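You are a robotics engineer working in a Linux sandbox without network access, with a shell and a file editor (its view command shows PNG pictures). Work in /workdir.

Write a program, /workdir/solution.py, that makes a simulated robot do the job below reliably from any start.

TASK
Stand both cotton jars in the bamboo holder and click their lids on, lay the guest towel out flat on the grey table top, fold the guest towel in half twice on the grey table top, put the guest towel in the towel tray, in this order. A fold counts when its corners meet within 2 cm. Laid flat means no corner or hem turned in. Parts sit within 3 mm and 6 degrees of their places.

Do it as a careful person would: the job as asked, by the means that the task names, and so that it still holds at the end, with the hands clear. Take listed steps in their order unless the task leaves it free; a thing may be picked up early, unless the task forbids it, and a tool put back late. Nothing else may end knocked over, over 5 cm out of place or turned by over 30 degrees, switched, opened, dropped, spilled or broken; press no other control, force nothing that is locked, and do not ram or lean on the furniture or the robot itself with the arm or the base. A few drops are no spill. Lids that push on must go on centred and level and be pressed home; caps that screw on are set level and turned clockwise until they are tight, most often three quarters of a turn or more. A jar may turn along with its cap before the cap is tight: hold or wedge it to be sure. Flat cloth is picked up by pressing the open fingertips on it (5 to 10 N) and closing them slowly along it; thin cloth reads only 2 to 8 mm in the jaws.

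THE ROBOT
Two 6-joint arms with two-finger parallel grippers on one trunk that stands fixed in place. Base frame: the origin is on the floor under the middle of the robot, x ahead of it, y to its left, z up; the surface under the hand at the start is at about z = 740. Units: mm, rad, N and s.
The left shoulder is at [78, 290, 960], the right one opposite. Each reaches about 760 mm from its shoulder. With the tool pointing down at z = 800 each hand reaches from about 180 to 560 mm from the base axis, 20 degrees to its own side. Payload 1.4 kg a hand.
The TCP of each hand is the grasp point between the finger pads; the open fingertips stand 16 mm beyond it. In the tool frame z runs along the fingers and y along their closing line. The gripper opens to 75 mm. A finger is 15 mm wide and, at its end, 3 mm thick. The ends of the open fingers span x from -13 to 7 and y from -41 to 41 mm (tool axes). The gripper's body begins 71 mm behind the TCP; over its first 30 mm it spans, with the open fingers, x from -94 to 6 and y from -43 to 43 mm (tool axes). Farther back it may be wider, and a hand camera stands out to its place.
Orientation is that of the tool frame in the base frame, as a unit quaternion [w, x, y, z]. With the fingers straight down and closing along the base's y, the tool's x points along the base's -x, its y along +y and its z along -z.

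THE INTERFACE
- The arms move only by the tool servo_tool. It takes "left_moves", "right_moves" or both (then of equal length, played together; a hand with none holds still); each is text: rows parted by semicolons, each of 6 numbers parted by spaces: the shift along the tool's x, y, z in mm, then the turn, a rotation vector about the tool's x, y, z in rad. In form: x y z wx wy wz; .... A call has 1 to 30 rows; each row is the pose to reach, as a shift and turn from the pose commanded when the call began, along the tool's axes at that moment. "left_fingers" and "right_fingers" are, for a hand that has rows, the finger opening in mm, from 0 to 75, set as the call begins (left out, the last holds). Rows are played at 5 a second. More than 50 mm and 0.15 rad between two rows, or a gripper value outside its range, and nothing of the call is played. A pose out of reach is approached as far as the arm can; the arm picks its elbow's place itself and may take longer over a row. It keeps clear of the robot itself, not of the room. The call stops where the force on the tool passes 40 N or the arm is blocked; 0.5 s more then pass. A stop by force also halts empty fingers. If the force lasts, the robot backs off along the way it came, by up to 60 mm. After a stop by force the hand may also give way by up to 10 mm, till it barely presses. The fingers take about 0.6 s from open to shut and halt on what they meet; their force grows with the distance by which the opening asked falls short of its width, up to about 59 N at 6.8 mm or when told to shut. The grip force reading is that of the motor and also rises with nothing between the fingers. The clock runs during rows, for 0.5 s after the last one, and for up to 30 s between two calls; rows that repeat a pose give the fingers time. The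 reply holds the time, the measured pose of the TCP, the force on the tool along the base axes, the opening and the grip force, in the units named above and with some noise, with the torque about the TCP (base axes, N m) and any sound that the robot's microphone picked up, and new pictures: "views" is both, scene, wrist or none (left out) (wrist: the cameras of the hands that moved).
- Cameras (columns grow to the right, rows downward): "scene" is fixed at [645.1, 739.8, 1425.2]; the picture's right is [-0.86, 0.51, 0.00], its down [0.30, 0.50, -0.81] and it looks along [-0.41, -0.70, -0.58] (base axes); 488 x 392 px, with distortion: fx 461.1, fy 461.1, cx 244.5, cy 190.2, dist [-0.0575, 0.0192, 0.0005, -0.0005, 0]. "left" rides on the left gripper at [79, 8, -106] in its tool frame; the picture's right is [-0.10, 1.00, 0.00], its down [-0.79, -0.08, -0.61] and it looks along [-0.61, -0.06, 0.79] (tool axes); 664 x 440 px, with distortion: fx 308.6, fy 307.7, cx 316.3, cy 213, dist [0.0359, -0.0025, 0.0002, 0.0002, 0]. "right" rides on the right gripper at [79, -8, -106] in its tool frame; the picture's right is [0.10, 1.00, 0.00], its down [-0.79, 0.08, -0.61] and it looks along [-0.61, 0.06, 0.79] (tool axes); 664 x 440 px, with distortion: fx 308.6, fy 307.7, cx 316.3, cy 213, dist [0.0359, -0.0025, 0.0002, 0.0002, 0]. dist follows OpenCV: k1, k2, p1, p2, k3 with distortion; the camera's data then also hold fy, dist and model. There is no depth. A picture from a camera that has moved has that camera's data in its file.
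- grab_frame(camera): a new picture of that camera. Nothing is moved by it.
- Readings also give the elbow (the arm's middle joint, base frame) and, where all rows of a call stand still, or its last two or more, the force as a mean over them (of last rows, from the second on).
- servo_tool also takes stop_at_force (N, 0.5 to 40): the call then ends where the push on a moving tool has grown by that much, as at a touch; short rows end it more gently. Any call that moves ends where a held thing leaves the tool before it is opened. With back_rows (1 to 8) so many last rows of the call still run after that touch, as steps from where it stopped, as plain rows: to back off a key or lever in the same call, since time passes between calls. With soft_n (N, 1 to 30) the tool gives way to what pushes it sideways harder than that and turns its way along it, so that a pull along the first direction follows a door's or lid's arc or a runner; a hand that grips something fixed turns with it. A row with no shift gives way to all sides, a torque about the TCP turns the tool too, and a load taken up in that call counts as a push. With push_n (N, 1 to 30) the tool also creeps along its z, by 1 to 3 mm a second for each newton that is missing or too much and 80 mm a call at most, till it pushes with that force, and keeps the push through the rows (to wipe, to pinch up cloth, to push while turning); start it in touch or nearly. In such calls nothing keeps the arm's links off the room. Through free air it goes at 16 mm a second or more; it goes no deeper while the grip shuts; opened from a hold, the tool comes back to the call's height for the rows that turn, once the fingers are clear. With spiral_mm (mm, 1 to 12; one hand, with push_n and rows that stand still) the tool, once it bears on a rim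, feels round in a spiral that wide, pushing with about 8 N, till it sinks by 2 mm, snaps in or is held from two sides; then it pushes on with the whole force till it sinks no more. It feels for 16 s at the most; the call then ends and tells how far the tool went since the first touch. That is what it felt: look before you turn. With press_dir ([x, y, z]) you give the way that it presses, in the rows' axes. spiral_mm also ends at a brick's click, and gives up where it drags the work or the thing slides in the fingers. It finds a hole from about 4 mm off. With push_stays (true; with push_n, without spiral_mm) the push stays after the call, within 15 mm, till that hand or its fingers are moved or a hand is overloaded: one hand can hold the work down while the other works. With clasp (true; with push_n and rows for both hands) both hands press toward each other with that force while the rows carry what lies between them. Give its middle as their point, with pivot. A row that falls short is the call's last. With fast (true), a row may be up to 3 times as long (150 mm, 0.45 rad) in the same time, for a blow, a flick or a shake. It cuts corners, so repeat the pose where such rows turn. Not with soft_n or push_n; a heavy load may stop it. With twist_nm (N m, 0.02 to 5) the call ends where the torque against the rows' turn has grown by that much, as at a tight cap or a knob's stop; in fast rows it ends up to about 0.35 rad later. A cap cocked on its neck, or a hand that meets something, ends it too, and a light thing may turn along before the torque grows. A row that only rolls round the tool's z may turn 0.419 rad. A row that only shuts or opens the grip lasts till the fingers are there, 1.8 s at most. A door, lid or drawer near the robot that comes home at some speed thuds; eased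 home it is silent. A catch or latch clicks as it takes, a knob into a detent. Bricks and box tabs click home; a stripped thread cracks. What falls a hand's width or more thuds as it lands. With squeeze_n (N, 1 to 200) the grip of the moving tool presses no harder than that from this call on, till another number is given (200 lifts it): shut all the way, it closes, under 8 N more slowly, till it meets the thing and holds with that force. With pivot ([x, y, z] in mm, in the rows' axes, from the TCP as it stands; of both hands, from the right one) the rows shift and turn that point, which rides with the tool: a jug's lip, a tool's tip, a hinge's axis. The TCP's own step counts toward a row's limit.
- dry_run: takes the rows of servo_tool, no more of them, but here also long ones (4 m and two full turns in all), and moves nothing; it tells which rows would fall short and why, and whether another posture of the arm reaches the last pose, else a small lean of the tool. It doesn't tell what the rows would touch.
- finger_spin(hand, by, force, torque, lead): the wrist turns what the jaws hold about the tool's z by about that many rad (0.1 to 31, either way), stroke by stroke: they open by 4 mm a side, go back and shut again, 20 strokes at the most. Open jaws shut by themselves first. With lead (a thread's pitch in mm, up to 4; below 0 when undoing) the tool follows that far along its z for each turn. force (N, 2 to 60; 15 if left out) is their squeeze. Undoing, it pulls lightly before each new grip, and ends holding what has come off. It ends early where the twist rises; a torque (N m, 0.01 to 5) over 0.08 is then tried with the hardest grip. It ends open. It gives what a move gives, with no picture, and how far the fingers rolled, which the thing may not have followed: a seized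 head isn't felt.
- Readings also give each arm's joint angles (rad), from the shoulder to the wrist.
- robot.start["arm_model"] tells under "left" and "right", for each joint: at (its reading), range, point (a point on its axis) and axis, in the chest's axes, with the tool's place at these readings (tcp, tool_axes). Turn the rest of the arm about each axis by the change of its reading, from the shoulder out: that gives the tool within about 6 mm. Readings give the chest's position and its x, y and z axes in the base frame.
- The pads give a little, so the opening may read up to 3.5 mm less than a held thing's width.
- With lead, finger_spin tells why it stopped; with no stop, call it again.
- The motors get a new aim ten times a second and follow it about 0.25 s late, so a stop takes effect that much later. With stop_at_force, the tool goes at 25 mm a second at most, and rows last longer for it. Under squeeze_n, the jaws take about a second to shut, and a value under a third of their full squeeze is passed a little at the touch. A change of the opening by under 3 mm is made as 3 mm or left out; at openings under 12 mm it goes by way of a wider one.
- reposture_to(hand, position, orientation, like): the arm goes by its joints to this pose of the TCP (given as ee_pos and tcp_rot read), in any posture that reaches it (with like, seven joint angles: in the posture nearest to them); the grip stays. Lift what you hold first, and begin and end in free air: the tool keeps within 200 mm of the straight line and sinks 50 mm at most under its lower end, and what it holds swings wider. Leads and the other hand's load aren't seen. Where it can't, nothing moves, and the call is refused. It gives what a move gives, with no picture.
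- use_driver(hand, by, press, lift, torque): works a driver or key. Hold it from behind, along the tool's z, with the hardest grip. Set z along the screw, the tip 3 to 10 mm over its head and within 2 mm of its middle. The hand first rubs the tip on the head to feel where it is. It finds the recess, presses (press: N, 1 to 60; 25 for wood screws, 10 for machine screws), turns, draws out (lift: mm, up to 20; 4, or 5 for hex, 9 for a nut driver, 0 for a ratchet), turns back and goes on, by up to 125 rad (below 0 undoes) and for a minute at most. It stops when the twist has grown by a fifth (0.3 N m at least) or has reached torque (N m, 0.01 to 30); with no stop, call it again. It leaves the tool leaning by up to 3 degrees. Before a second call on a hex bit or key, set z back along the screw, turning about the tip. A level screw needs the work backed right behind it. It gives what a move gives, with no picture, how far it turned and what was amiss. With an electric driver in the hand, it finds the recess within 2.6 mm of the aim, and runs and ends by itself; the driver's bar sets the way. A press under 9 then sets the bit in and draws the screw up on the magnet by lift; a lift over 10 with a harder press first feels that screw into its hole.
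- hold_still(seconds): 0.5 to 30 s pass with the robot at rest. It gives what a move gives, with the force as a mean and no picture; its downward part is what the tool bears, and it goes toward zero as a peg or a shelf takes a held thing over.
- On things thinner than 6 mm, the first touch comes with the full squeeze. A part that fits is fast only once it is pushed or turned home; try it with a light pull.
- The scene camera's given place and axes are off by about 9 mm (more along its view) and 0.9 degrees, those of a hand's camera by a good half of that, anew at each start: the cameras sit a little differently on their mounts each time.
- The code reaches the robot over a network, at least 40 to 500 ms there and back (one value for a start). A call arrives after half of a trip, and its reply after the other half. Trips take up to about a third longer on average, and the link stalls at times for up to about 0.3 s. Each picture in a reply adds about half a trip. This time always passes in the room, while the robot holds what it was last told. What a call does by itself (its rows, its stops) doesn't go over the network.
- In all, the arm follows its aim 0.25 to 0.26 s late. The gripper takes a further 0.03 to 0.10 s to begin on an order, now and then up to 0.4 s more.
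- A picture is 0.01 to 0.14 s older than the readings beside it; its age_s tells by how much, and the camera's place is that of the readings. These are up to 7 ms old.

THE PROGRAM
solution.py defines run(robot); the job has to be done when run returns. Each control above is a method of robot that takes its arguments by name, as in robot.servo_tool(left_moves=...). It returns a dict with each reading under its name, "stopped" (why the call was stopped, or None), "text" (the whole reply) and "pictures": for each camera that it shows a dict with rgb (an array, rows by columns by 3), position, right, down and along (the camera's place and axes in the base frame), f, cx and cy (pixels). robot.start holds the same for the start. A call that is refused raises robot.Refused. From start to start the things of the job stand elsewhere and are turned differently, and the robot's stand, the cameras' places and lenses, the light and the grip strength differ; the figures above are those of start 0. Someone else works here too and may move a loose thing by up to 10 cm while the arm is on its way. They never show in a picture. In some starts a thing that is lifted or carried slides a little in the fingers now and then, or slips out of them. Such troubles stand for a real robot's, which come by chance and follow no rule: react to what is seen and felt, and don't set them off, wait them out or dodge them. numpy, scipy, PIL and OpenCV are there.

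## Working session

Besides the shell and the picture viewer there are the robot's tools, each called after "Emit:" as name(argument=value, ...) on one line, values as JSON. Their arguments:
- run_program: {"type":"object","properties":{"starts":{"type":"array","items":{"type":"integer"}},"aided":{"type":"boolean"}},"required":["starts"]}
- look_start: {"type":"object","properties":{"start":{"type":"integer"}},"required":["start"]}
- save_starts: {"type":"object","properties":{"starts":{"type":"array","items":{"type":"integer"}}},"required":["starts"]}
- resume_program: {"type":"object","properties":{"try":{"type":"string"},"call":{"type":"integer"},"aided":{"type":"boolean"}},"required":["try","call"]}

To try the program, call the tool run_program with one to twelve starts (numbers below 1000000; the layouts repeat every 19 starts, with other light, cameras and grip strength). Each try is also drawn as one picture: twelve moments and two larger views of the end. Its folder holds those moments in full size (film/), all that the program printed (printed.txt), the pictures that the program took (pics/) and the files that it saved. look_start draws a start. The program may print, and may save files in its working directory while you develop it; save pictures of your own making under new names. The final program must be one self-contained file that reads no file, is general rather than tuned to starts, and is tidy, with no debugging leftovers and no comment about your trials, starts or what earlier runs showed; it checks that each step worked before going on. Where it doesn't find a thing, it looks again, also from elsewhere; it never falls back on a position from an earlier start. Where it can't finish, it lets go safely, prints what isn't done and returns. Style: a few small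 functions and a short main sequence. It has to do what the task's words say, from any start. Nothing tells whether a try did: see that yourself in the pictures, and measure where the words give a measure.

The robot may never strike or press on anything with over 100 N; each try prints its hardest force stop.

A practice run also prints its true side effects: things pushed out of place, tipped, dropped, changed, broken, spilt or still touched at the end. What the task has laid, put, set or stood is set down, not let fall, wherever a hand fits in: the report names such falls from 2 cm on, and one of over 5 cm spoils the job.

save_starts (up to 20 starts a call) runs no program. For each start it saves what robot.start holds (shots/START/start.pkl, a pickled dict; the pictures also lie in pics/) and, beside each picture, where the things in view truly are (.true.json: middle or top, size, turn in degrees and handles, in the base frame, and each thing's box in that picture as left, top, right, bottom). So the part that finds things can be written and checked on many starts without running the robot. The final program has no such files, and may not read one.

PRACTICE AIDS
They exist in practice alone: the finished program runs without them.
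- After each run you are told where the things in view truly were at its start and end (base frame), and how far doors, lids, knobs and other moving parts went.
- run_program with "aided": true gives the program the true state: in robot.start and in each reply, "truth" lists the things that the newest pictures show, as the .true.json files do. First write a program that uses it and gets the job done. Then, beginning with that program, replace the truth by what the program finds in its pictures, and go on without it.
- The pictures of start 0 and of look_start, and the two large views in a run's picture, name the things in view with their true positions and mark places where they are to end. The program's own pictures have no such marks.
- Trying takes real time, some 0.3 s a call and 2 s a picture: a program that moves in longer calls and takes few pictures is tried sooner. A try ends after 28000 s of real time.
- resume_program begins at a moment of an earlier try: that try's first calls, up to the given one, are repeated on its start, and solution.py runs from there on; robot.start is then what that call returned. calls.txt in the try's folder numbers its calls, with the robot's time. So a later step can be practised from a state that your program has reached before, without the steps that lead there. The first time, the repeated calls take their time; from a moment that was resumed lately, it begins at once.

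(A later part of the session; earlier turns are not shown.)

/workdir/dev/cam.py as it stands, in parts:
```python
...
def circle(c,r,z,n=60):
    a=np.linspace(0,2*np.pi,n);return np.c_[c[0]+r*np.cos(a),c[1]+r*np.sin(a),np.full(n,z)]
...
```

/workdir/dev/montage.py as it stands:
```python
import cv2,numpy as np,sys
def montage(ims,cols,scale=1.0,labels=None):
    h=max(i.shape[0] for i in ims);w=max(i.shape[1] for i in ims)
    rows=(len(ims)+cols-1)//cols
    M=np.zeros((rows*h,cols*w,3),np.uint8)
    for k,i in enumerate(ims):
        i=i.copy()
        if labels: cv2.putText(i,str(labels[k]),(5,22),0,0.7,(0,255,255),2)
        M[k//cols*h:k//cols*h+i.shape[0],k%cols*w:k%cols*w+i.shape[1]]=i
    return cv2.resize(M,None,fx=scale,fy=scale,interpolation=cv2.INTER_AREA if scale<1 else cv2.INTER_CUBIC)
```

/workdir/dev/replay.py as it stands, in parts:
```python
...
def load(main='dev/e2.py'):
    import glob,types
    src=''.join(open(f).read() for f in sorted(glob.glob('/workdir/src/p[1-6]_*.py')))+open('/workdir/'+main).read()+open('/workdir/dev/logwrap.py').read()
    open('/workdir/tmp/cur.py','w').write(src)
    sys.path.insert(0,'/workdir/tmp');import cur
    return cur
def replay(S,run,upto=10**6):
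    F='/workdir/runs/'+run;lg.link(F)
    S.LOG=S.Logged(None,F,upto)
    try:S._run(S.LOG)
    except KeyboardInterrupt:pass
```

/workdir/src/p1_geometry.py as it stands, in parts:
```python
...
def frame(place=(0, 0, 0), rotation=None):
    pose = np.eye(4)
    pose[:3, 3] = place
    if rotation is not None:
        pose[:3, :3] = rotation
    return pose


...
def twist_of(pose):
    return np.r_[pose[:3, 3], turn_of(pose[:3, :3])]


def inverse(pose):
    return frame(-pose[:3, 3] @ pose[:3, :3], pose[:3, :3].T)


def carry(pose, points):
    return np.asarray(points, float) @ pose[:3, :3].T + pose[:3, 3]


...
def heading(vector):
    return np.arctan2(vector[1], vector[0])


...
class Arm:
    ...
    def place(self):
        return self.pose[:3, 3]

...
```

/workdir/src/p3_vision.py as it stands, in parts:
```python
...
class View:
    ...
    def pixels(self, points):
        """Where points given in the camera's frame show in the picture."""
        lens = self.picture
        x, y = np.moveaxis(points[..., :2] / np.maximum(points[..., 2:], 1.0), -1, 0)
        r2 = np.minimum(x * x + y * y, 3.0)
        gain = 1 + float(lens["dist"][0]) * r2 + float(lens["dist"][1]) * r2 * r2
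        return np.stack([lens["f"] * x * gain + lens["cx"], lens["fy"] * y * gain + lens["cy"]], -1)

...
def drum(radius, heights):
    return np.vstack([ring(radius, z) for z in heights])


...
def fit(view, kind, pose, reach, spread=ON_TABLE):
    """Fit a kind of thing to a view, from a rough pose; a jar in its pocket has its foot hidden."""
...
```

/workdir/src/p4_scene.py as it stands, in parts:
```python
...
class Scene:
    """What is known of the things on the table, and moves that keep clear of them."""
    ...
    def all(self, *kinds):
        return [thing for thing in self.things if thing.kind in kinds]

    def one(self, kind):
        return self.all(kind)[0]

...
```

```bash
cd /workdir; cat src/p5_jars.py; cat dev/e2.py dev/build.sh dev/logwrap.py dev/lg.py dev/calls.py dev/replay.py
```

```text
# ---------------------------------------------------------------- jars and lids

SQUEEZE = 40
EASY_REACH = 655
TILTS = np.radians([0, 10, -10, 20, -20, 30, -30, 38, -40, 45, 50, 55, 60])
# For picking up and for letting go: the jaws' opening; and the width that they then hold.
Jaws = namedtuple("Jaws", "taking leaving width")
JAWS = {"lid": Jaws(46, 34, 16), "green jar": Jaws(75, 66, 49), "white jar": Jaws(75, 66, 49)}
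Plan = namedtuple("Plan", "cost thing arm tilt take_yaw put_yaw", defaults=[None] * 5)
IN_HAND = np.array([2.0, 2.0, 3.0, 0.015, 0.015, 0.3])


class Lost(Failed):
    """A thing is not where it was thought to be; the arguments are the thing and other places to try."""


def cost_of(plan):
    return plan.cost


def hand_on(kind, place, yaw, tilt):
    """The tool's pose when it holds a jar by its wall, or a lid by its knob, that stands at a place."""
    rotation = aimed(yaw, tilt)
    if kind == "lid":
        height, pad = LID_TOP + 1.5 + 7 * np.cos(tilt) + 6 * abs(np.sin(tilt)), [0, 0, 9]
    else:
        height, pad = 48, [-3, 0, 3]
    return frame(place + UP * height - rotation @ pad, rotation)


def backed(pose, distance):
    return pose @ frame([0, 0, -distance])


def best_yaw(scene, arm, thing, place, tilt, opening):
    """The cost and heading of the best way to hold a thing at a place with some tilt."""
    best = (np.inf, 0.0)
    touching = [t for t in scene.things if t is thing or t.kind == "towel" or length(t.place[:2] - place[:2]) < 10]
    free = copy.copy(arm)
    free.held = None
    for swerve in sorted(np.radians(np.arange(-90, 91, 15)), key=abs):
        yaw = arm.bearing(place) + swerve
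        pose = hand_on(thing.kind, place, yaw, tilt)
        slack = min(arm.slack(p) for p in (pose, backed(pose, 85), shifted(pose, 40 * UP)))
        barred = any(length(twist_of(inverse(pose) @ other) * np.repeat([1, 100], 3)) < 30 for other in scene.barred)
        if slack < 0.03 or abs(swerve) > best[0] or barred:
            continue
        room = min(scene.room(free, backed(pose, back), opening, touching) for back in (0, 45, 95))
        if room > 3:
            best = min(best, (abs(swerve) + 0.15 * max(0, 14 - room) + 6 * max(0, 0.25 - slack), yaw))
    return best


def plan_carry(scene, thing, source, target):
    """The easiest way to carry a thing from one place to another in one grip; endless cost if none."""
    jaws, best = JAWS[thing.kind], Plan(np.inf)
    for arm, tilt in itertools.product(scene.rig.arms, TILTS):
        lean = 2 * abs(tilt) + 10 * max(0, tilt - 0.8) * (thing.kind == "lid")
        if lean < best.cost and max(arm.distance(source), arm.distance(target)) < 740:
            put_cost, put_yaw = best_yaw(scene, arm, thing, target, tilt, jaws.leaving)
            if put_cost < best.cost:
                take_cost, take_yaw = best_yaw(scene, arm, thing, source, tilt, jaws.taking)
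                best = min(best, Plan(lean + take_cost + put_cost, thing, arm, tilt, take_yaw, put_yaw), key=cost_of)
    return best


def free_places(scene, near, count):
    """Places on the table, within easy reach and with room round them, the nearest first."""
    places = [at_height(p, TABLE) for p in Grid(near, 420, 60).places.reshape(-1, 2)]
    places = [p for p in places if 260 < min(arm.distance(p) for arm in scene.rig.arms) < 560
              and scene.inside_table(p) > 60 and min(scene.gap(p[None]), p[0] - 190) > 65]
    return sorted(places, key=lambda p: length(p[:2] - near[:2]))[:count]


def plan_relay(scene, thing, target):
    """A free place from which a thing is easily brought to its target: the cost in all, and the plan to get there."""
    best = (np.inf, None, None)
    for place in free_places(scene, (thing.place + target) / 2, 20):
        onward = plan_carry(scene, thing, place, target).cost
        if onward < best[0]:
            plan = plan_carry(scene, thing, thing.place, place)
            best = min(best, (onward + plan.cost, place, plan), key=lambda option: option[0])
    return best


def holding(arm):
    return -5 < arm.opening - JAWS[arm.held.kind].width < 3


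def take(scene, plan):
    """Close in on a thing, looking at it twice on the way, and grip it."""
    rig, arm, thing, jaws = scene.rig, plan.arm, plan.thing, JAWS[plan.thing.kind]
    scene.park(rig.other(arm))

    def grip(back):
        return backed(hand_on(thing.kind, thing.place, plan.take_yaw, plan.tilt), back)

    view = scene.look({arm: grip(95)}, fingers=75)[0]
    off = scene.refind(view, thing)
    DBG("take", thing.kind, off, thing.place)
    if off is None or off > 15:
        raise Lost(thing)
    rig.move({arm: [grip(50)]}, step=20, fingers=max(60, jaws.taking))
    off = scene.refind(rig.views(arm)[0], thing)
    DBG("take", thing.kind, off, thing.place)
    if off is not None and off <= 10:
        rig.move({arm: [grip(back) for back in (30, 20, 12, 8, 4, 2, 0)]}, 10, fingers=jaws.taking)
    if length(arm.place - grip(0)[:3, 3]) > 8:
        scene.barred += [grip(0)] * rig.stopped
        rig.move({arm: [backed(arm.pose, 45)]})
        raise Lost(thing)
    DBG("at grip", twist_of(inverse(grip(0)) @ arm.pose)[:3])
    arm.held = Thing(thing.kind, inverse(arm.pose) @ thing.pose)
    arm.held.pose[1, 3] = 0
    rig.stay([arm], 6, fingers=0, squeeze_n=SQUEEZE)
    scene.moved(thing, thing.pose)
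    scene.things.remove(thing)


def let_go(scene, arm, thing, place):
    """Open the fingers and draw back; the thing is thought to stand at a place then."""
    scene.rig.stay([arm], 4, fingers=JAWS[thing.kind].leaving)
    arm.held, thing.pose = None, frame(place)
    scene.things.append(thing)
    scene.rig.move({arm: [backed(arm.pose, 45), shifted(backed(arm.pose, 80), 10 * UP)]}, 20)


def check_grip(scene, plan):
    """If the thing has left the fingers, it is somewhere on the way here."""
    if not holding(plan.arm):
        DBG("DROPPED", plan.arm.opening, NEWS())
        here, source = plan.arm.place, plan.thing.place
        let_go(scene, plan.arm, plan.thing, at_height(here, TABLE))
        raise Lost(plan.thing, source, (here + source) / 2)


def see_held(view):
    """Measure how the held thing sits in the fingers, where it may have slid."""
    held, kind = view.arm.held, "lid" if view.arm.held.kind == "lid" else "held jar"
    fits = [fit(view, kind, view.arm.pose @ frame([0, 0, slid]) @ held.pose, 8, IN_HAND) for slid in (0, 6, 12)]
    fits = [found for found in fits if convincing(found, 0.25, 0.4)]
    if fits:
        pose = view.arm.mount @ max(fits, key=lambda found: found.matched).seen
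        DBG("held", held.kind, (pose - held.pose)[:3, 3], 57 * twist_of(inverse(held.pose) @ pose)[3:], [round(float(f.matched), 2) for f in fits])
        if kind == "lid" or length(pose[:3, 3] - held.place) > 4.5:
            held.pose = pose


def upright_at(arm, place, yaw):
    """The tool's pose that stands what it holds upright at a place."""
    tool = inverse(arm.held.pose)
    return frame(place, about_z(yaw - heading(tool[:, 1]) + np.pi / 2)) @ tool


def foot(arm):
    return (arm.pose @ arm.held.pose)[:3, 3]


def hover(scene, plan, place):
    """Carry the held thing close to a place; give the view from there, with the thing left out of it."""
    arm = plan.arm
    goal = upright_at(arm, place, plan.put_yaw)
    poses = [shifted(backed(goal, back), up * UP) for back, up in ((65, 0), (50, 22), (30, 40), (0, 50))]
    check_grip(scene, plan)
    scene.park(scene.rig.other(arm))
    for _ in range(2):
        stopped = scene.go({arm: next((p for p in poses if scene.room(arm, p) > 10), poses[-1])}, rest=1)
        check_grip(scene, plan)
        if not stopped:
            break
    view = scene.rig.views(arm)[0]
    see_held(view)
    return view.without([Thing(arm.held.kind, arm.pose @ arm.held.pose)])


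def lower(scene, plan, place, depth):
    """Lower the held thing into a hole of some depth, feeling round if it meets the rim; tell whether it is in."""
    rig, arm = scene.rig, plan.arm
    over = upright_at(arm, place + (depth + 7) * UP, plan.put_yaw)
    rig.move({arm: [raised(over, (arm.place[2] + over[2, 3]) / 2), over]}, step=12)
    for force in (14, 22):
        check_grip(scene, plan)
        stopped = rig.move({arm: [upright_at(arm, place - 2 * UP, plan.put_yaw)]}, step=3, stop_at_force=force)
        DBG("down", stopped, foot(arm) - place, arm.force, NEWS())
        if foot(arm)[2] - place[2] < 4:
            return True
        if depth:
            rig.stay([arm], 4, push_n=10, spiral_mm=5, press_dir=(-UP @ arm.pose[:3, :3]).round(4).tolist())
            DBG("spiral", foot(arm) - place, arm.force, NEWS())
    return foot(arm)[2] - place[2] < 4


def click(rig, arm):
    """Press the held lid down, harder the second time, till it is heard to snap home."""
    for force in (25, 32):
        if "snap" not in rig.heard:
            rig.press(arm, force)
            DBG("click", force, foot(arm), arm.force, NEWS())
    return "snap" in rig.heard


def pockets(scene):
    return carry(scene.one("holder").pose, [[x, 0, POCKET_FLOOR] for x in (-POCKET_SPACING, POCKET_SPACING)])


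def reach_to(scene, place):
    return min(arm.distance(place) for arm in scene.rig.arms)


def standing_at(scene, kinds, place):
    return next((thing for thing in scene.all(*kinds) if length(thing.place - place) < 25
                 and abs(thing.place[2] - place[2]) < 2), None)


def seat(scene, kind, index):
    """What a jar or lid is to stand on at one of the pockets, where exactly, and how deep it sinks in."""
    pocket = pockets(scene)[index]
    if kind != "lid":
        return scene.one("holder"), pocket, HOLDER_TOP - POCKET_FLOOR
    jar = standing_at(scene, JARS, pocket)
    return jar, jar.place + UP * (JAR_HEIGHT - LID_PLUG), LID_PLUG


def bring_home(scene, plan, index):
    """Bring the held thing into its seat, measuring that on the way; tell whether it got there."""
    rig, arm, thing, holder, searched = scene.rig, plan.arm, plan.thing, scene.one("holder"), False
    for _ in range(5):
        support, place, _ = seat(scene, thing.kind, index)
        cost, yaw = best_yaw(scene, arm, thing, place, plan.tilt, JAWS[thing.kind].leaving)
        if cost == np.inf:
            break
        plan, before = plan._replace(put_yaw=yaw), support.pose
        off = scene.refind(hover(scene, plan, place), support)
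        DBG("support", support.kind, off, support.place)
        if not searched and (off is None or off > 10 and support is not holder):
            support.pose, searched = before, True
            scene.search(holder)
        elif off is None or off <= 10:
            rig.heard, searched = "", False
            done = lower(scene, plan, *seat(scene, thing.kind, index)[1:]) and (thing.kind != "lid" or click(rig, arm))
            scene.moved(holder, holder.pose)
            if done:
                return True
            rig.move({arm: [shifted(arm.pose, 25 * UP)]}, step=10)
    return False


def put_aside(scene, plan, places):
    """Set the held thing down on the table, at the first of some places that the hand gets to."""
    for place in places:
        cost, yaw = best_yaw(scene, plan.arm, plan.thing, place, plan.tilt, JAWS[plan.thing.kind].leaving)
        if cost < np.inf:
            plan = plan._replace(put_yaw=yaw)
            hover(scene, plan, place)
            lower(scene, plan, place, 0)
            return let_go(scene, plan.arm, plan.thing, place)
    raise Failed("there is no place to put the %s down" % plan.thing.kind)


def draw_holder(scene, arm):
    """If a pocket is beyond easy reach, draw the holder nearer by the jar that a hand holds in it."""
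    holder, far = scene.one("holder"), max(pockets(scene), key=lambda p: reach_to(scene, p))
    if reach_to(scene, far) <= EASY_REACH + 10:
        return
    outline = carry(holder.pose, np.vstack([ring(36, 0, x) for x in (-50, 0, 50)]))
    pulls = [at_height(-toward(one.bearing(far) + aside) * (one.distance(far) - EASY_REACH) / np.cos(aside), 0)
             for one in scene.rig.arms for aside in (0, 0.35, -0.35, 0.7, -0.7)]
    pulls = [pull for pull in pulls if arm.slack(shifted(arm.pose, pull)) > 0] or [np.zeros(3)]
    others = scene.all("towel", "holder") + [jar for jar in scene.all(*JARS) if jar.place[2] > TABLE + 1]
    pull = max(pulls, key=lambda pull: min(25, scene.gap(outline + pull, others)) - 0.1 * length(pull))
    DBG("pull", pull)
    scene.rig.move({arm: [shifted(arm.pose, pull + 2 * UP)]}, step=6)
    scene.moved(holder, shifted(holder.pose, pull))


def fill_pocket(scene, kinds, empty):
    """Carry the handiest loose jar or lid to an empty seat, or else to a place from which that is easier."""
    index = next((k for k in empty if reach_to(scene, pockets(scene)[k]) < EASY_REACH + 40), empty[-1])
    place = seat(scene, kinds[0], index)[1]
    loose = [thing for thing in scene.all(*kinds) if thing.place[2] < TABLE + 1]
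    plan = min((plan_carry(scene, thing, thing.place, place) for thing in loose), key=cost_of)
    if plan.cost > 3:
        cost, aside, relay = min((plan_relay(scene, thing, place) for thing in loose), key=lambda option: option[0])
        if cost < plan.cost:
            DBG("RELAY", relay.thing.kind, relay.arm.name, np.degrees(relay[3:]), aside)
            take(scene, relay)
            return put_aside(scene, relay, [aside] + free_places(scene, aside, 20))
    if plan.cost == np.inf:
        raise Failed("no hand can bring a %s to the holder" % loose[0].kind)
    DBG("PLAN", plan.thing.kind, plan.arm.name, np.degrees(plan[3:]), plan.cost)
    take(scene, plan)
    home = bring_home(scene, plan, index)
    if home and kinds == JARS:
        draw_holder(scene, plan.arm)
        if index != empty[0]:
            scene.rig.move({plan.arm: [shifted(plan.arm.pose, 30 * UP)]}, step=8)
            index = next((k for k in empty if bring_home(scene, plan, k)), None)
    if not home or index is None:
        return put_aside(scene, plan, free_places(scene, plan.thing.place, 40))
    let_go(scene, plan.arm, plan.thing, seat(scene, plan.thing.kind, index)[1])
    confirm(scene, plan.arm, plan.thing)


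def confirm(scene, arm, thing):
    """See that a jar or lid sits in its seat; if not, it counts as loose again."""
    view, holder = scene.rig.views(arm)[0], scene.one("holder")
    DBG("holder", scene.refind(view, holder))
    for again in (False, True):
        if again:
            view = scene.search(holder)
        pose = scene.measure(view, thing)
        DBG("confirm", pose is not None and pose[:3, 3] - thing.place)
        if pose is not None and length(pose[:3, 3] - thing.place) < 6:
            return
    thing.pose = frame(at_height(thing.place, TABLE))
    raise Lost(thing)


def fill_holder(scene, kinds):
    """Give each pocket its jar, or each jar its lid, the farther one first."""
    for _ in range(12):
        empty = [k for k in (0, 1) if not standing_at(scene, kinds, seat(scene, kinds[0], k)[1])]
        if not empty:
            return
        try:
            fill_pocket(scene, kinds, sorted(empty, key=lambda k: -reach_to(scene, pockets(scene)[k])))
        except Lost as lost:
            DBG("lost")
            scene.search(lost.args[0], lost.args[1:])
    raise Failed("a %s would not go into its place" % kinds[0])

def run(robot):
    rig = Rig(robot)
    scene = Scene(rig)
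    scene.survey()
    DBG([(t.kind, t.place[:2].round().tolist()) for t in scene.things])
    fill_holder(scene, JARS)
    fill_holder(scene, ("lid",))
    scene.park(*rig.arms)
#!/bin/bash
# usage: build.sh main.py [resume folder] [calls]
cd /workdir; cat src/p[1-6]_*.py $1 dev/logwrap.py > solution.py
if [ -n "$2" ]; then python3 -c "import sys;sys.path.insert(0,'dev');import lg;lg.link('/workdir/runs/$2')"; echo "RESUME = ('/workdir/runs/$2', $3)" >> solution.py; fi
python3 -c "import solution"


# ---------------------------------------------------------------- DEV ONLY
import pickle, time, traceback, os, glob
np.set_printoptions(precision=1, suppress=True, linewidth=200)
def _load(folder):
    L = pickle.load(open(folder + '/log.pkl', 'rb'))
    return L
def _pics(folder, r):
    r = dict(r)
    if r.get('pictures'):
        r['pictures'] = {k: dict(v, rgb=cv2.imread('%s/pics/%s' % (folder, v['file']))[..., ::-1].copy()) for k, v in r['pictures'].items()}
    return r
class Logged:
    def __init__(s, robot, folder=None, upto=0):
        s.robot = robot; s.log = []; s.n = 0; s.folder = folder; s.old = _load(folder)[:upto + 1] if folder else []
        s.Refused = robot.Refused if robot else ValueError; s.t0 = time.time()
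        s.start = _pics(folder, s.old[0][2]) if folder else robot.start
        s.keep('start', {}, s.start)
    def keep(s, name, k, r):
        r = dict(r); s.last = r
        if r.get('pictures'):
            if len(s.log) < len(s.old): r['pictures'] = s.old[len(s.log)][2]['pictures']
            else:
                r['pictures'] = {c: dict({a: b for a, b in p.items() if a != 'rgb'}, sum=int(p['rgb'][::7, ::7].sum())) for c, p in r['pictures'].items()}
        s.log.append((name, k, r))
    def __getattr__(s, name):
        def call(**k):
            if len(s.log) < len(s.old): r = _pics(s.folder, s.old[len(s.log)][2])
            elif s.robot is None: raise KeyboardInterrupt
            else: r = getattr(s.robot, name)(**k)
            s.keep(name, k, r); return r
        return call
    def save(s): pickle.dump(s.log, open('log.pkl', 'wb'))
_run = run
def run(robot):
    global LOG
    LOG = Logged(robot, *RESUME)
    try: _run(LOG)
    except Exception as e: open('err.txt', 'w').write(traceback.format_exc()); print(repr(e)[:100], [f.name for f in traceback.extract_tb(e.__traceback__)][2:8])
    finally: LOG.save(); print('calls', len(LOG.log), 'clock', LOG.last.get('clock'), 'real %.0f' % (time.time() - LOG.t0))
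RESUME = ()
def DBG(*a):
    with open('dbg.txt', 'a') as f: print('[%d]' % (len(LOG.log) - 1), *['%.1f' % x if isinstance(x, float) else x for x in a], file=f)
def NEWS():
    r = LOG.last
    return {k: r[k] for k in r if k not in LOG.start and k not in ('truth',) and 'mean force' not in k and 'joints allow' not in k and 'so far' not in k} or ''
import pickle,glob,os,cv2,numpy as np,sys
sys.path.insert(0,'/workdir/dev')
from montage import montage
def link(folder):
    """names the picture files in a log"""
    f=folder+'/log.pkl';L=pickle.load(open(f,'rb'));todo=[p for _,_,r in L for p in (r.get('pictures') or {}).values() if 'file' not in p]
    if todo:
        S={int(cv2.imread(g)[::7,::7].sum()):os.path.basename(g) for g in glob.glob(folder+'/pics/*.png')}
        for p in todo: p['file']=S.get(p['sum'])
        pickle.dump(L,open(f,'wb'))
    return L
def rgb(folder,p): return cv2.imread(folder+'/pics/'+p['file'])[...,::-1].copy()
if __name__=='__main__':
    cols=int(sys.argv[1]);sc=float(sys.argv[2]);ims=[];lab=[]
    for a in sys.argv[3:]:
        run,idx=a.split('=',1);F='/workdir/runs/'+run;L=link(F)
        P=[(i,c,p) for i,(_,_,r) in enumerate(L) for c,p in (r.get('pictures') or {}).items()]
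        for i,c,p in P:
            if eval(idx or '1'): ims.append(rgb(F,p)[...,::-1]);lab.append('%s:%d%s'%(run.split('start')[-1],i,c[0]))
    cv2.imwrite('/workdir/tmp/v.png',montage(ims,cols,sc,lab))
import sys;sys.path.insert(0,'/workdir/dev')
from lg import *
L=link('/workdir/runs/'+sys.argv[1]);a,b=(int(x) for x in sys.argv[2:4])
for i,(n,k,r) in list(enumerate(L))[a:b]:
    hs=[h for h in('left','right') if h+'_moves' in k]
    print(i,r.get('clock'),*['%s%d %s op%.1f F%s'%(h[0],k[h+'_moves'].count(';')+1,r[h+'_ee_pos'],r[h+'_opening'],r[h+'_ft_force']) for h in hs],{x:v for x,v in k.items() if not x.endswith('moves') and x!='press_dir'},(r.get('stopped') or '')[:30],r.get('sound',''))
"""Offline replay of a logged run with the present source; hooks by monkeypatching."""
import sys,os;sys.path.insert(0,'/workdir/dev');sys.path.insert(0,'/workdir')
import lg
def load(main='dev/e2.py'):
    import glob,types
    src=''.join(open(f).read() for f in sorted(glob.glob('/workdir/src/p[1-6]_*.py')))+open('/workdir/'+main).read()+open('/workdir/dev/logwrap.py').read()
    open('/workdir/tmp/cur.py','w').write(src)
    sys.path.insert(0,'/workdir/tmp');import cur
    return cur
def replay(S,run,upto=10**6):
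    F='/workdir/runs/'+run;lg.link(F)
    S.LOG=S.Logged(None,F,upto)
    try:S._run(S.LOG)
    except KeyboardInterrupt:pass
```

```bash
cd /workdir; cat runs/017_start16/dbg.txt | cut -c1-220; cat runs/017_start16/err.txt | tail -12
```

```text
[18] [('table', [581.0, -251.0]), ('holder', [708.0, 40.0]), ('tray', [433.0, -628.0]), ('lid', [261.0, 195.0]), ('lid', [389.0, -56.0]), ('green jar', [356.0, 129.0]), ('white jar', [517.0, 12.0]), ('towel', [480.0, -25
[18] PLAN white jar left [ 50.  -17.2 -23.6] 2.0
[22] take white jar None [517.4  11.9 740. ]
[22] lost
[24] PLAN white jar left [ 50.  -41.6 -23.6] 1.7
[26] take white jar 1.0 [485.1 -79.3 740. ]
[28] take white jar 3.5 [481.7 -78.7 740. ]
[29] at grip [-1.7  0.4 -0.9]
[32] held white jar [-4.4  0.7  2.3] [-2.1 -3.7 -8.6] [0.41]
[32] support holder 0.8 [707.1  39.6 740. ]
[34] down False [ 1.2 -0.6  1.9] [-0.4  0.8  2.7] 
[34] pull [-75.8  28.1   0. ]
[38] support holder 0.7 [630.7  67.4 740. ]
[40] down False [ 1.5 -0.1  2. ] [ 1.1 -0.7  2.6] 
[43] holder 2.2
[43] confirm [-0.  -0.1  0. ]
[43] PLAN green jar left [ 30.  -30.1 -24.1] 1.0
[45] take green jar 1.0 [355.6 127.5 740. ]
[47] take green jar 0.6 [356.2 127.7 740. ]
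[48] at grip [ 1.  -0.6 -0.3]
[51] held green jar [-0.   0.5  1.2] [ 0.1 -1.3 -3.5] [0.55, 0.53, 0.54]
[51] support holder 2.0 [628.9  69.2 740. ]
[53] down False [ 2.  -1.5  0.5] [ 2.8 -1.1  3.2] 
[56] holder 2.1
[56] confirm [-0.2  0.1  0. ]
[56] PLAN lid left [ 45.  -47.3 -20.3] 2.1
[58] take lid 1.2 [386.9 -55.5 740. ]
[60] take lid 0.7 [386.3 -56.  740. ]
[61] at grip [-0.4 -0.5 -0.8]
[64] held lid [-0.4 -0.  -1.5] [-0.  -0.1 -3. ] [0.91, 0.9]
[64] support white jar 2.1 [668.1  72.2 748. ]
[66] down False [ 2.1 -1.   1.3] [ 7.3 -3.1  3.6] 
[67] click 25 [670.   71.3 813. ] [ 2.2 -0.7  1.4] {'heard': 'snap'}
[70] holder None
[70] confirm [-0.8  0.   0. ]
[70] PLAN lid left [ 30.  -72.7 -24. ] 2.0
[72] take lid 2.7 [261.5 197.3 740. ]
[74] take lid 1.4 [261.1 196.  740. ]
[75] at grip [-0.7 -1.2 -0.3]
[78] held lid [-0.6  0.  -0.1] [ 0.6  0.1 -5.7] [0.69, 0.67, 0.68]
[78] support green jar 4.9 [580.9  65.  748. ]
[80] down False [ 2.2 -1.1  1.3] [-0.3  0.8  3.6] 
[81] click 25 [583.8  64.5 813. ] [ 2.2 -1.9  0.5] {'heard': 'snap'}
[84] holder None
[84] confirm [ 1.  -0.5  0. ]
    try: _run(LOG)
         ~~~~^^^^^
  File "solution.py", line 1277, in run
    fill_holder(scene, ("lid",))
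    ~~~~~~~~~~~^^^^^^^^^^^^^^^^^
  File "solution.py", line 1261, in fill_holder
    empty = [k for k in (0, 1) if not standing_at(scene, kinds, seat(scene, kinds[0], k)[1])]
                                                                ~~~~^^^^^^^^^^^^^^^^^^^^
  File "solution.py", line 1160, in seat
    return jar, jar.place + UP * (JAR_HEIGHT - LID_PLUG), LID_PLUG
                ^^^^^^^^^
AttributeError: 'NoneType' object has no attribute 'place'
```

```bash
cd /workdir; cat runs/017_start18/dbg.txt | cut -c1-220; ls runs/017_start18
```

```text
[18] [('table', [487.0, 101.0]), ('holder', [491.0, 513.0]), ('tray', [334.0, -275.0]), ('lid', [223.0, 421.0]), ('lid', [265.0, 573.0]), ('green jar', [282.0, 269.0]), ('white jar', [324.0, 458.0]), ('towel', [390.0, 13
[18] PLAN white jar left [10.  31.  21.9] 0.7
[21] take white jar 0.3 [323.9 458.2 740. ]
[23] take white jar 0.7 [323.7 457.5 740. ]
[24] at grip [-0.9  0.3 -0.8]
[27] support holder 0.4 [491.6 512.9 740. ]
[29] down False [23.8 11.6  4.4] [-1.  -0.5  5.3] 
[30] spiral [ 8.5  6.8 -3. ] [ 0.4 -0.2 12.3] {'the left tool went since the first touch': [-1.6, 1.6, -3.5]}
[31] down False [ 7.9  5.5 -1.9] [7.7 2.7 8.9] 
[34] holder 28.1
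[34] confirm False
[36] confirm False
[36] lost
[38] PLAN white jar left [10.  30.7 21.8] 0.4
[40] take white jar None [420.  513.7 740. ]
[40] lost
[42] PLAN white jar left [10.  31.5 21.8] 0.4
[44] take white jar None [412.7 516.4 740. ]
[44] lost
[46] PLAN white jar left [10.  31.6 21.8] 0.4
[48] take white jar None [412.4 516.8 740. ]
[48] lost
[50] PLAN white jar left [10.  31.8 21.8] 0.4
[52] take white jar None [412.1 518.1 740. ]
[52] lost
[54] PLAN white jar left [10.  31.7 21.8] 0.4
[56] take white jar None [412.8 517.7 740. ]
[56] lost
[58] PLAN white jar left [10.  31.6 21.8] 0.4
[60] take white jar None [413.1 517.6 740. ]
[60] lost
[62] PLAN white jar left [10.  31.7 21.8] 0.4
[64] take white jar None [412.6 517.6 740. ]
[64] lost
[66] PLAN white jar left [10.  31.7 21.8] 0.4
[68] take white jar None [412.5 517.9 740. ]
[68] lost
[70] PLAN white jar left [10.  31.7 21.8] 0.4
[72] take white jar None [412.3 517.8 740. ]
[72] lost
[74] PLAN white jar left [10.  31.7 21.8] 0.4
[76] take white jar None [413.2 518.1 740. ]
[76] lost
[78] PLAN white jar left [10.  31.7 21.8] 0.4
[80] take white jar None [412.7 517.4 740. ]
[80] lost
calls.txt
dbg.txt
err.txt
film
film.png
log.pkl
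pics
printed.txt
solution.py
```

```bash
cd /workdir; python3 dev/calls.py 017_start18 22 40; python3 dev/lg.py 3 0.7 "017_start18=20<i<41"
```

```text
22 73.1 l3 [316.5, 459.0, 842.4] op74.9 F[-0.8, -0.2, 3.1] {'left_fingers': 75}  
23 74.1 l1 [316.4, 459.0, 842.4] op74.9 F[-1.5, 0.0, 2.3] {'views': 'wrist'}  
24 77.2 l9 [322.7, 464.1, 793.4] op74.9 F[-0.4, -0.6, 2.1] {'left_fingers': 75}  
25 80.3 l6 [322.7, 465.4, 793.4] op47.5 F[-1.7, -0.3, 0.0] {'squeeze_n': 40, 'left_fingers': 0}  
26 83.2 l10 [518.7, 482.6, 867.1] op47.9 F[-8.3, -3.2, -1.6] {}  
27 84.2 l1 [518.7, 482.7, 867.1] op47.9 F[-7.4, -2.8, -1.1] {'views': 'wrist'}  
28 86.7 l5 [532.1, 492.8, 834.2] op47.9 F[-4.6, -2.8, 14.7] {}  
29 89.2 l8 [547.5, 500.4, 807.8] op47.9 F[-1.0, -0.5, 5.3] {'stop_at_force': 14}  
30 106.5 l4 [534.9, 498.8, 799.9] op47.5 F[0.4, -0.2, 12.3] {'push_n': 10, 'spiral_mm': 5}  
31 108.1 l4 [534.3, 495.5, 801.1] op47.5 F[7.7, 2.7, 8.9] {'stop_at_force': 22}  
32 110.0 l4 [522.7, 492.8, 793.1] op66.7 F[3.5, 2.0, -0.4] {'left_fingers': 66}  
33 112.1 l6 [507.3, 487.2, 876.5] op66.7 F[0.7, 0.7, -2.5] {}  
34 113.1 l1 [507.4, 487.2, 876.6] op66.7 F[1.1, 0.3, -2.1] {'views': 'wrist'}  
35 115.8 l6 [436.7, 480.7, 989.9] op66.7 F[8.9, 3.1, 3.7] {}  
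36 116.9 l1 [436.5, 480.6, 989.6] op66.7 F[5.6, 2.6, 2.3] {'views': 'wrist'}  
37 119.1 l4 [446.6, 446.9, 1009.6] op66.7 F[1.6, 0.0, -1.0] {}  
38 120.2 l1 [446.6, 447.0, 1009.7] op66.7 F[1.1, -0.2, -1.9] {'views': 'wrist'}  
39 123.5 l7 [404.0, 505.8, 886.8] op74.9 F[0.0, 0.2, -1.7] {'left_fingers': 75}  
```

View /workdir/tmp/v.png

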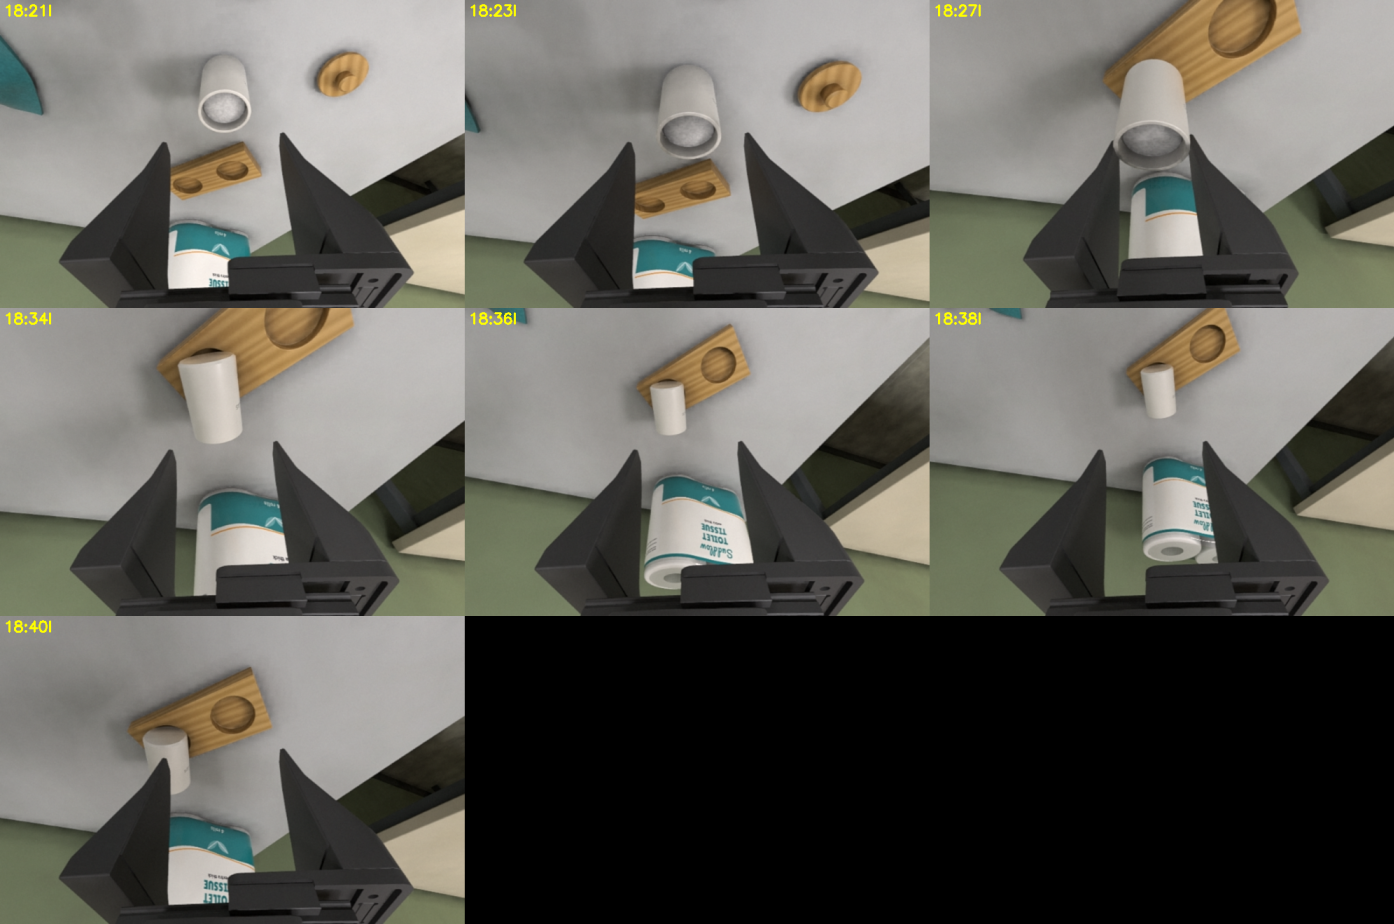

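```bash
cd /workdir; cat > tmp/t9.py <<'E'
import sys;sys.path.insert(0,'/workdir/dev')
import replay,numpy as np,cv2
S=replay.load()
S.DBG=lambda *a:print(*a)
def see_held(view):
    held, kind = view.arm.held, "lid" if view.arm.held.kind == "lid" else "held jar"
    im=view.picture['rgb'][...,::-1].copy(); im=cv2.resize(im,None,fx=2,fy=2)
    for slid in range(0,40,4):
        f=S.fit(view, kind, view.arm.pose @ S.frame([0, 0, slid]) @ held.pose, 8, S.IN_HAND)
        if f:
            pose = view.arm.mount @ f.seen
            print(slid,(pose - held.pose)[:3, 3], 57 * S.twist_of(S.inverse(held.pose) @ pose)[3:], round(f.shown,2),round(f.matched,2))
    p=view.pixels(S.carry(S.inverse(view.arm.mount)@held.pose,S.drum(24.5,(0,70))))
    for q in p: cv2.circle(im,(2*q).astype(int).tolist(),1,(0,0,255),-1)
    cv2.imwrite('/workdir/tmp/v.png',im[:600,300:1000])
    raise KeyboardInterrupt
S.see_held=see_held
replay.replay(S,'017_start18')
E
python3 tmp/t9.py
```

```text
[('table', [487.0, 101.0]), ('holder', [491.0, 513.0]), ('tray', [334.0, -275.0]), ('lid', [223.0, 421.0]), ('lid', [265.0, 573.0]), ('green jar', [282.0, 269.0]), ('white jar', [324.0, 458.0]), ('towel', [390.0, 130.0])]
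PLAN white jar left [10.  31.  21.9] 0.6948576990229278
take white jar 0.33554799902924554 [323.9 458.2 740. ]
take white jar 0.7417821144425089 [323.7 457.5 740. ]
at grip [-0.9  0.3 -0.8]
0 [ 6.3  1.3 -9.8] [-2.4  0.6 -2.7] 0.55 0.13
4 [7.7 1.6 3. ] [-1.   4.1  7.5] 0.62 0.12
8 [7.9 1.6 4.5] [-1.3  3.1  0.7] 0.64 0.12
12 [8.6 1.7 9.1] [-1.6  4.7 -1.4] 0.64 0.17
16 [8.2 1.7 8.2] [ 1.   0.4 14.7] 0.64 0.18
20 [ 9.4  1.8 13.4] [-0.2  3.5 11.9] 0.67 0.2
24 [11.2  2.2 20. ] [ 0.1  1.  -2.2] 0.72 0.34
28 [10.8  2.2 22.9] [ 0.5  2.3 -5. ] 0.75 0.54
32 [10.   2.3 28.1] [-0.2  3.8 -8.6] 0.77 0.44
36 [10.   2.1 28. ] [ -0.3   3.8 -10.5] 0.77 0.45
```

View /workdir/tmp/v.png

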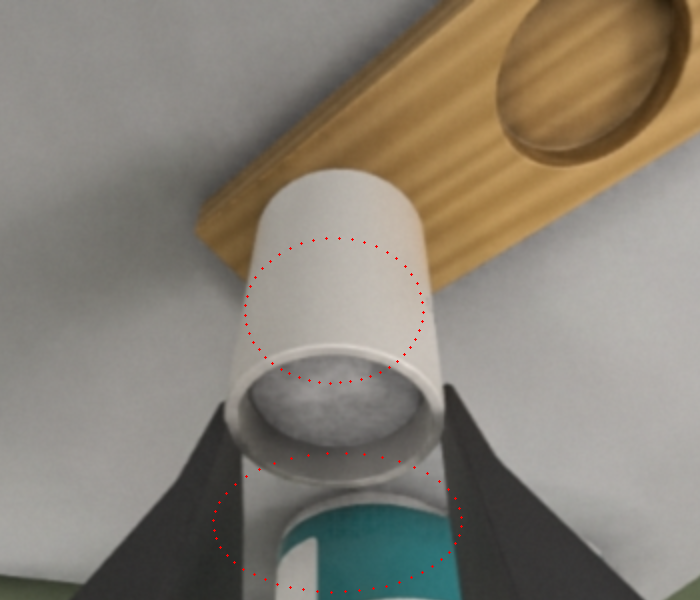

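```bash
cd /workdir; cat > tmp/t9.py <<'E'
import sys;sys.path.insert(0,'/workdir/dev')
import replay,numpy as np,cv2
S=replay.load()
S.DBG=lambda *a:print(len(S.LOG.log)-1,*a) if len(S.LOG.log)>55 else 0
old=S.Scene.refind
def refind(self,view,thing,near=None):
    r=old(self,view,thing,near)
    if len(S.LOG.log)>55:
        h=self.one('holder')
        print('   ',[(t.kind,t.place.round(1).tolist()) for t in self.all('holder',*S.JARS)],np.degrees(S.heading(h.pose[:,0])),[(round(s.fit.shown,2),round(s.fit.matched,2)) for s in self.sightings if s.thing is h])
    return r
S.Scene.refind=refind
try:replay.replay(S,'017_start16')
except Exception as e:print(e)
E
python3 tmp/t9.py; grep -h held runs/01[2-7]*/dbg.txt | awk '{print}' | cut -c1-110 | head -70
```

```text
    [('holder', [626.9, 69.9, 740.0]), ('white jar', [670.4, 73.7, 748.0]), ('green jar', [583.1, 67.0, 748.0])] 4.502153638533732 [(np.float64(0.4), np.float64(1.0))]
56 holder 2.088564265575663
56 confirm [-0.2  0.1  0. ]
56 PLAN lid left [ 45.  -47.3 -20.3] 2.0540474158471707
    [('holder', [626.7, 69.4, 740.0]), ('white jar', [670.2, 72.3, 748.0]), ('green jar', [583.4, 66.7, 748.0])] 4.566536761645404 [(np.float64(0.4), np.float64(1.0)), (np.float64(0.19), np.float64(1.0))]
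58 take lid 1.1836195350433327 [386.9 -55.5 740. ]
    [('holder', [626.6, 68.8, 740.0]), ('white jar', [670.2, 72.3, 748.0]), ('green jar', [583.4, 66.7, 748.0])] 4.540457181006526 [(np.float64(0.4), np.float64(1.0)), (np.float64(0.19), np.float64(1.0)), (np.float64(0.2), np.float64(1.0))]
60 take lid 0.7233049996926441 [386.3 -56.  740. ]
61 at grip [-0.4 -0.5 -0.8]
64 held lid [-0.4 -0.  -1.5] [-0.  -0.1 -3. ] [0.91, 0.9]
    [('holder', [626.7, 68.7, 740.0]), ('white jar', [668.1, 72.2, 748.0]), ('green jar', [583.5, 66.6, 748.0])] 4.53413618802723 [(np.float64(0.4), np.float64(1.0)), (np.float64(0.19), np.float64(1.0)), (np.float64(0.2), np.float64(1.0))]
64 support white jar 2.060940223063627 [668.1  72.2 748. ]
66 down False [ 2.1 -1.   1.3] [ 7.3 -3.1  3.6] 
67 click 25 [670.   71.3 813. ] [ 2.2 -0.7  1.4] {'heard': 'snap'}
    [('holder', [626.7, 68.7, 740.0]), ('white jar', [668.1, 72.2, 748.0]), ('green jar', [583.5, 66.6, 748.0])] 4.53413618802723 []
70 holder None
70 confirm [-0.8  0.   0. ]
70 PLAN lid left [ 30.  -72.7 -24. ] 1.9812671575016076
    [('holder', [628.6, 71.2, 740.0]), ('white jar', [668.1, 72.2, 748.0]), ('green jar', [586.7, 66.5, 748.0])] 4.697486967207971 [(np.float64(0.37), np.float64(0.96))]
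72 take lid 2.6666498443944784 [261.5 197.3 740. ]
    [('holder', [627.9, 70.6, 740.0]), ('white jar', [653.4, 103.5, 748.0]), ('green jar', [585.6, 66.2, 748.0])] 4.552299561647854 [(np.float64(0.37), np.float64(0.96)), (np.float64(0.27), np.float64(1.0))]
74 take lid 1.3989386747768457 [261.1 196.  740. ]
75 at grip [-0.7 -1.2 -0.3]
78 held lid [-0.6  0.  -0.1] [ 0.6  0.1 -5.7] [0.69, 0.67, 0.68]
    [('holder', [627.5, 69.5, 740.0]), ('white jar', [653.5, 103.3, 748.0]), ('green jar', [580.9, 65.0, 748.0])] 4.4303673761474425 [(np.float64(0.37), np.float64(0.96)), (np.float64(0.27), np.float64(1.0)), (np.float64(0.12), np.float64(0.97))]
78 support green jar 4.87374689109283 [580.9  65.  748. ]
80 down False [ 2.2 -1.1  1.3] [-0.3  0.8  3.6] 
81 click 25 [583.8  64.5 813. ] [ 2.2 -1.9  0.5] {'heard': 'snap'}
    [('holder', [627.5, 69.5, 740.0]), ('white jar', [653.5, 103.3, 748.0]), ('green jar', [580.9, 65.0, 748.0])] 4.4303673761474425 []
84 holder None
84 confirm [ 1.  -0.5  0. ]
'NoneType' object has no attribute 'place'
[15] held green jar [ 1.4 -0.  -0.4] [-0.   0.3  4.4] 0.57 0.68
[15] held green jar [-3.9  0.1 -1.8] [0.5 0.1 2.7] 0.58 0.67
[25] held white jar [ 1.1 -0.4 -2.1] [ 0.1 -0.3  0.5] 0.60 0.50
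[35] held lid [-0.2 -0.2 -1.6] [-0.2 -0.2 -2. ] 0.84 0.89
[48] held lid [ 2.8 -1.7 -1.8] [0.5 0.1 2.2] 0.84 0.82
[50] held lid [-0.5  0.2  1.4] [ -0.2   0.3 -13.4] 0.83 0.84
[15] held green jar [ 1.5  0.  -0.5] [0.  0.4 2.4] 0.57 0.75
[25] held white jar [ 3.5  0.5 -5.9] [ 0.3 -0.6 -7.1] 0.51 0.51
[38] held lid [ 0.4 -0.1 -1. ] [0.3 0.4 3.5] 0.80 0.87
[39] held lid [-0.   0.  -0.2] [-0.  -0.1  0. ] 0.79 0.92
[52] held lid [ 0.1 -0.4 -1.3] [-0.4  0.2 -1.9] 0.76 0.91
[53] held lid [-0. -0.  0.] [-0.1 -0.2 -2.3] 0.75 0.91
[15] held green jar [ 0.5  0.2 -1.4] [-0.   0.4 -5.8] 0.52 0.80
[25] held unseen
[35] held lid [ 2.4  0.1 -0.2] [ 0.5  0.7 -2.7] 0.76 0.91
[55] held lid [ 0.4  0.  -0.4] [ 0.2  0.5 -0.8] 0.74 1.00
[15] held white jar [-0.8 -1.2  1.1] [-0.5  0.2 -1.3] 0.56 0.58
[25] held green jar [ 0.3 -0.1 -0.2] [ 0.2  0.2 -5.6] 0.54 0.95
[35] held lid [ 0.3 -0.  -0.4] [-0.4  0.5 -0.6] 0.77 0.91
[48] held lid [1.1 0.  0.6] [-0.2 -0.1 -1. ] 0.74 0.92
[15] held white jar [ 3.3  1.  -4.1] [-0.1 -0.8 -2.6] 0.55 0.51
[25] held green jar [ 0.7 -0.2 -0.1] [-0.1  0.4  3.9] 0.56 0.70
[39] held lid [ 0.1  0.1 -1.3] [ 0.3 -0.1  1.8] 0.77 0.91
[52] held lid [0.3 0.1 0.4] [ 0.3  0.4 -1.5] 0.75 0.99
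[15] held green jar [ 3.   0.2 -5.7] [-1.1 -1.4  2.9] [0.52, 0.42, 0.42]
[24] held white jar [ 5.   0.2 -3.7] [0.6 0.1 3.7] [0.56, 0.56]
[31] held white jar [-0.3 -0.3  0.2] [-0.1 -0.4  2.4] [0.66, 0.64, 0.65]
[32] held white jar [-0.1  0.1 -0. ] [ 0.1 -0.3 26.1] [0.59, 0.58]
[41] held lid [-0.4  0.2 -0.8] [ 0.5 -0.   1.1] [0.9, 0.9]
[48] held lid [ 2.9  0.3 -5.3] [ 1.2  0.8 -2.5] [0.56, 0.56, 0.44]
[53] held lid [-0.9  0.2  0.9] [-1.   1.8  2. ] [0.43, 0.42]
[17] held green jar [ 2.8  0.2 -3.4] [ 1.1 -0.4 -3. ] [0.51, 0.49]
[26] held white jar [ 1.6 -0.2 -4.8] [-0.1 -0.5 12.1] [0.57, 0.53]
[37] held lid [ 2.  -0.  -1.4] [0.7 1.  2.8] [0.93, 0.93, 0.89]
[44] held lid [  5.4   0.1 -18. ] [-1.6 -0.5 -2.2] [0.42, 0.41, 0.41]
[50] held lid [-0.4 -0.1  0.4] [-2.9 -5.2 -3.4] [0.44, 0.45, 0.49]
[53] held lid [-1.8 -0.2  0.3] [-3.8 -2.7  4.4] [0.68, 0.65, 0.68]
[56] held lid [-0.4 -0.1  0.4] [-0.6 -0.4  3.9] [0.69, 0.65, 0.67]
[60] held lid [-0.1 -0.   0.3] [-0.7 -0.2  5.6] [0.49, 0.49, 0.51]
[15] held green jar [ 2.5 -0.3 -4.1] [-2.5 -1.8 -4.5] [0.46, 0.48, 0.47]
[31] held green jar [ 2.9 -0.2 -3.8] [-1.7 -1.2 -4.8] [0.49, 0.48, 0.49]
[34] held green jar [-0.2  0.1  0.5] [-0.2 -0.8 -1.3] [0.51, 0.51, 0.51]
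[37] held green jar [-0.4  0.1  0.8] [-0.5 -1.  -7.6] [0.5, 0.5, 0.51]
[40] held green jar [-0.1  0.1  0.2] [-0.  -0.6  7. ] [0.47, 0.47, 0.47]
[43] held green jar [-0.3  0.1  0.6] [-0.4 -1.  -0.9] [0.48, 0.5, 0.49]
[46] held green jar [-0.2  0.1  0.2] [  0.1  -0.5 -21. ] [0.44, 0.46, 0.47]
[49] held green jar [-0.2  0.1  0.1] [ -0.1  -0.5 -12.8] [0.44, 0.43, 0.45]
[52] held green jar [-0.2  0.   0.2] [ -0.3  -0.5 -14.8] [0.44, 0.45, 0.47]
[55] held green jar [-0.   0.1 -0.1] [-0.  -0.4 -7.5] [0.43, 0.45, 0.46]
[58] held green jar [ 0.1  0.  -0.3] [ 0.1 -0.1 -9.4] [0.47, 0.48, 0.45]
[15] held white jar [ 2.6  0.3 -3.9] [ 0.1 -0.6 -2.2] [0.4, 0.43]
[24] held green jar [ 2.2  0.6 -5.3] [  0.3  -2.1 -26. ] [0.58, 0.6, 0.56]
[33] held lid [ 1.8 -0.4 -0.7] [-0.7  0.2  1.4] [0.91, 0.91, 0.91]
[41] held lid [ 0.7  0.1 -0.1] [-0.2  0.2 -0.7] [0.93, 0.92, 0.94]
[53] held lid [ 3.6 -2.  -6.2] [-2.8 -1.4 -1.8] [0.65, 0.62, 0.61]
[60] held lid [ 2.9 -1.2 -6. ] [-1.9 -0.6 -4.5] [0.61, 0.57, 0.57]
[67] held lid [-4.2  0.5  3.2] [ 1.3 -0.1 13.1] [0.44, 0.41]
[74] held lid [-1.   0.2  0.7] [ 0.9 -0.7  3.5] [0.5, 0.48, 0.49]
[15] held green jar [ 3.1  0.3 -3.7] [ 0.7 -0.8  4.7] [0.46, 0.46]
[28] held white jar [ 0.9 -0.1 -4.5] [ 0.3 -0.3 12.1] [0.56, 0.54, 0.52]
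[37] held lid [-1.1 -0.2 -1.9] [-0.3  0.2 -3.9] [0.92, 0.9, 0.92]
[50] held lid [ 0.2 -0.1 -1.2] [-0.   0.3 -0.9] [1.0, 1.0, 1.0]
[59] held lid [ 2.2  0.2 -1.8] [ 0.5  0.4 -2.1] [0.92, 0.92, 0.92]
[27] held green jar [-1.1 -0.   0.1] [ 0.3 -1.8 -5. ] [0.51, 0.51, 0.5]
[40] held white jar [-0.9  0.1 -0.5] [ 0.1 -1.   2.1] [0.6, 0.61]
[53] held lid [ 1.1 -0.  -1.2] [ 0.3  0.5 -1.6] [0.92, 0.9, 0.9]
[67] held lid [ 0.4 -0.2 -1. ] [-0.9 -0.1  3.9] [1.0, 1.0, 1.0]
[40] held white jar [ 0.3 -0.1  2. ] [ 0.1 -0.4 -9.5] [0.54, 0.54, 0.53]
[43] spiral [3.1 2.1 3. ] [-1.6  0.2  3.4] {'the right tool went since the first touch': [-0.4, 0.8, -7.6], 's
[55] held lid [-0.1 -0.7 -0.9] [-0.6 -1.   2.1] [0.89, 0.89]
```

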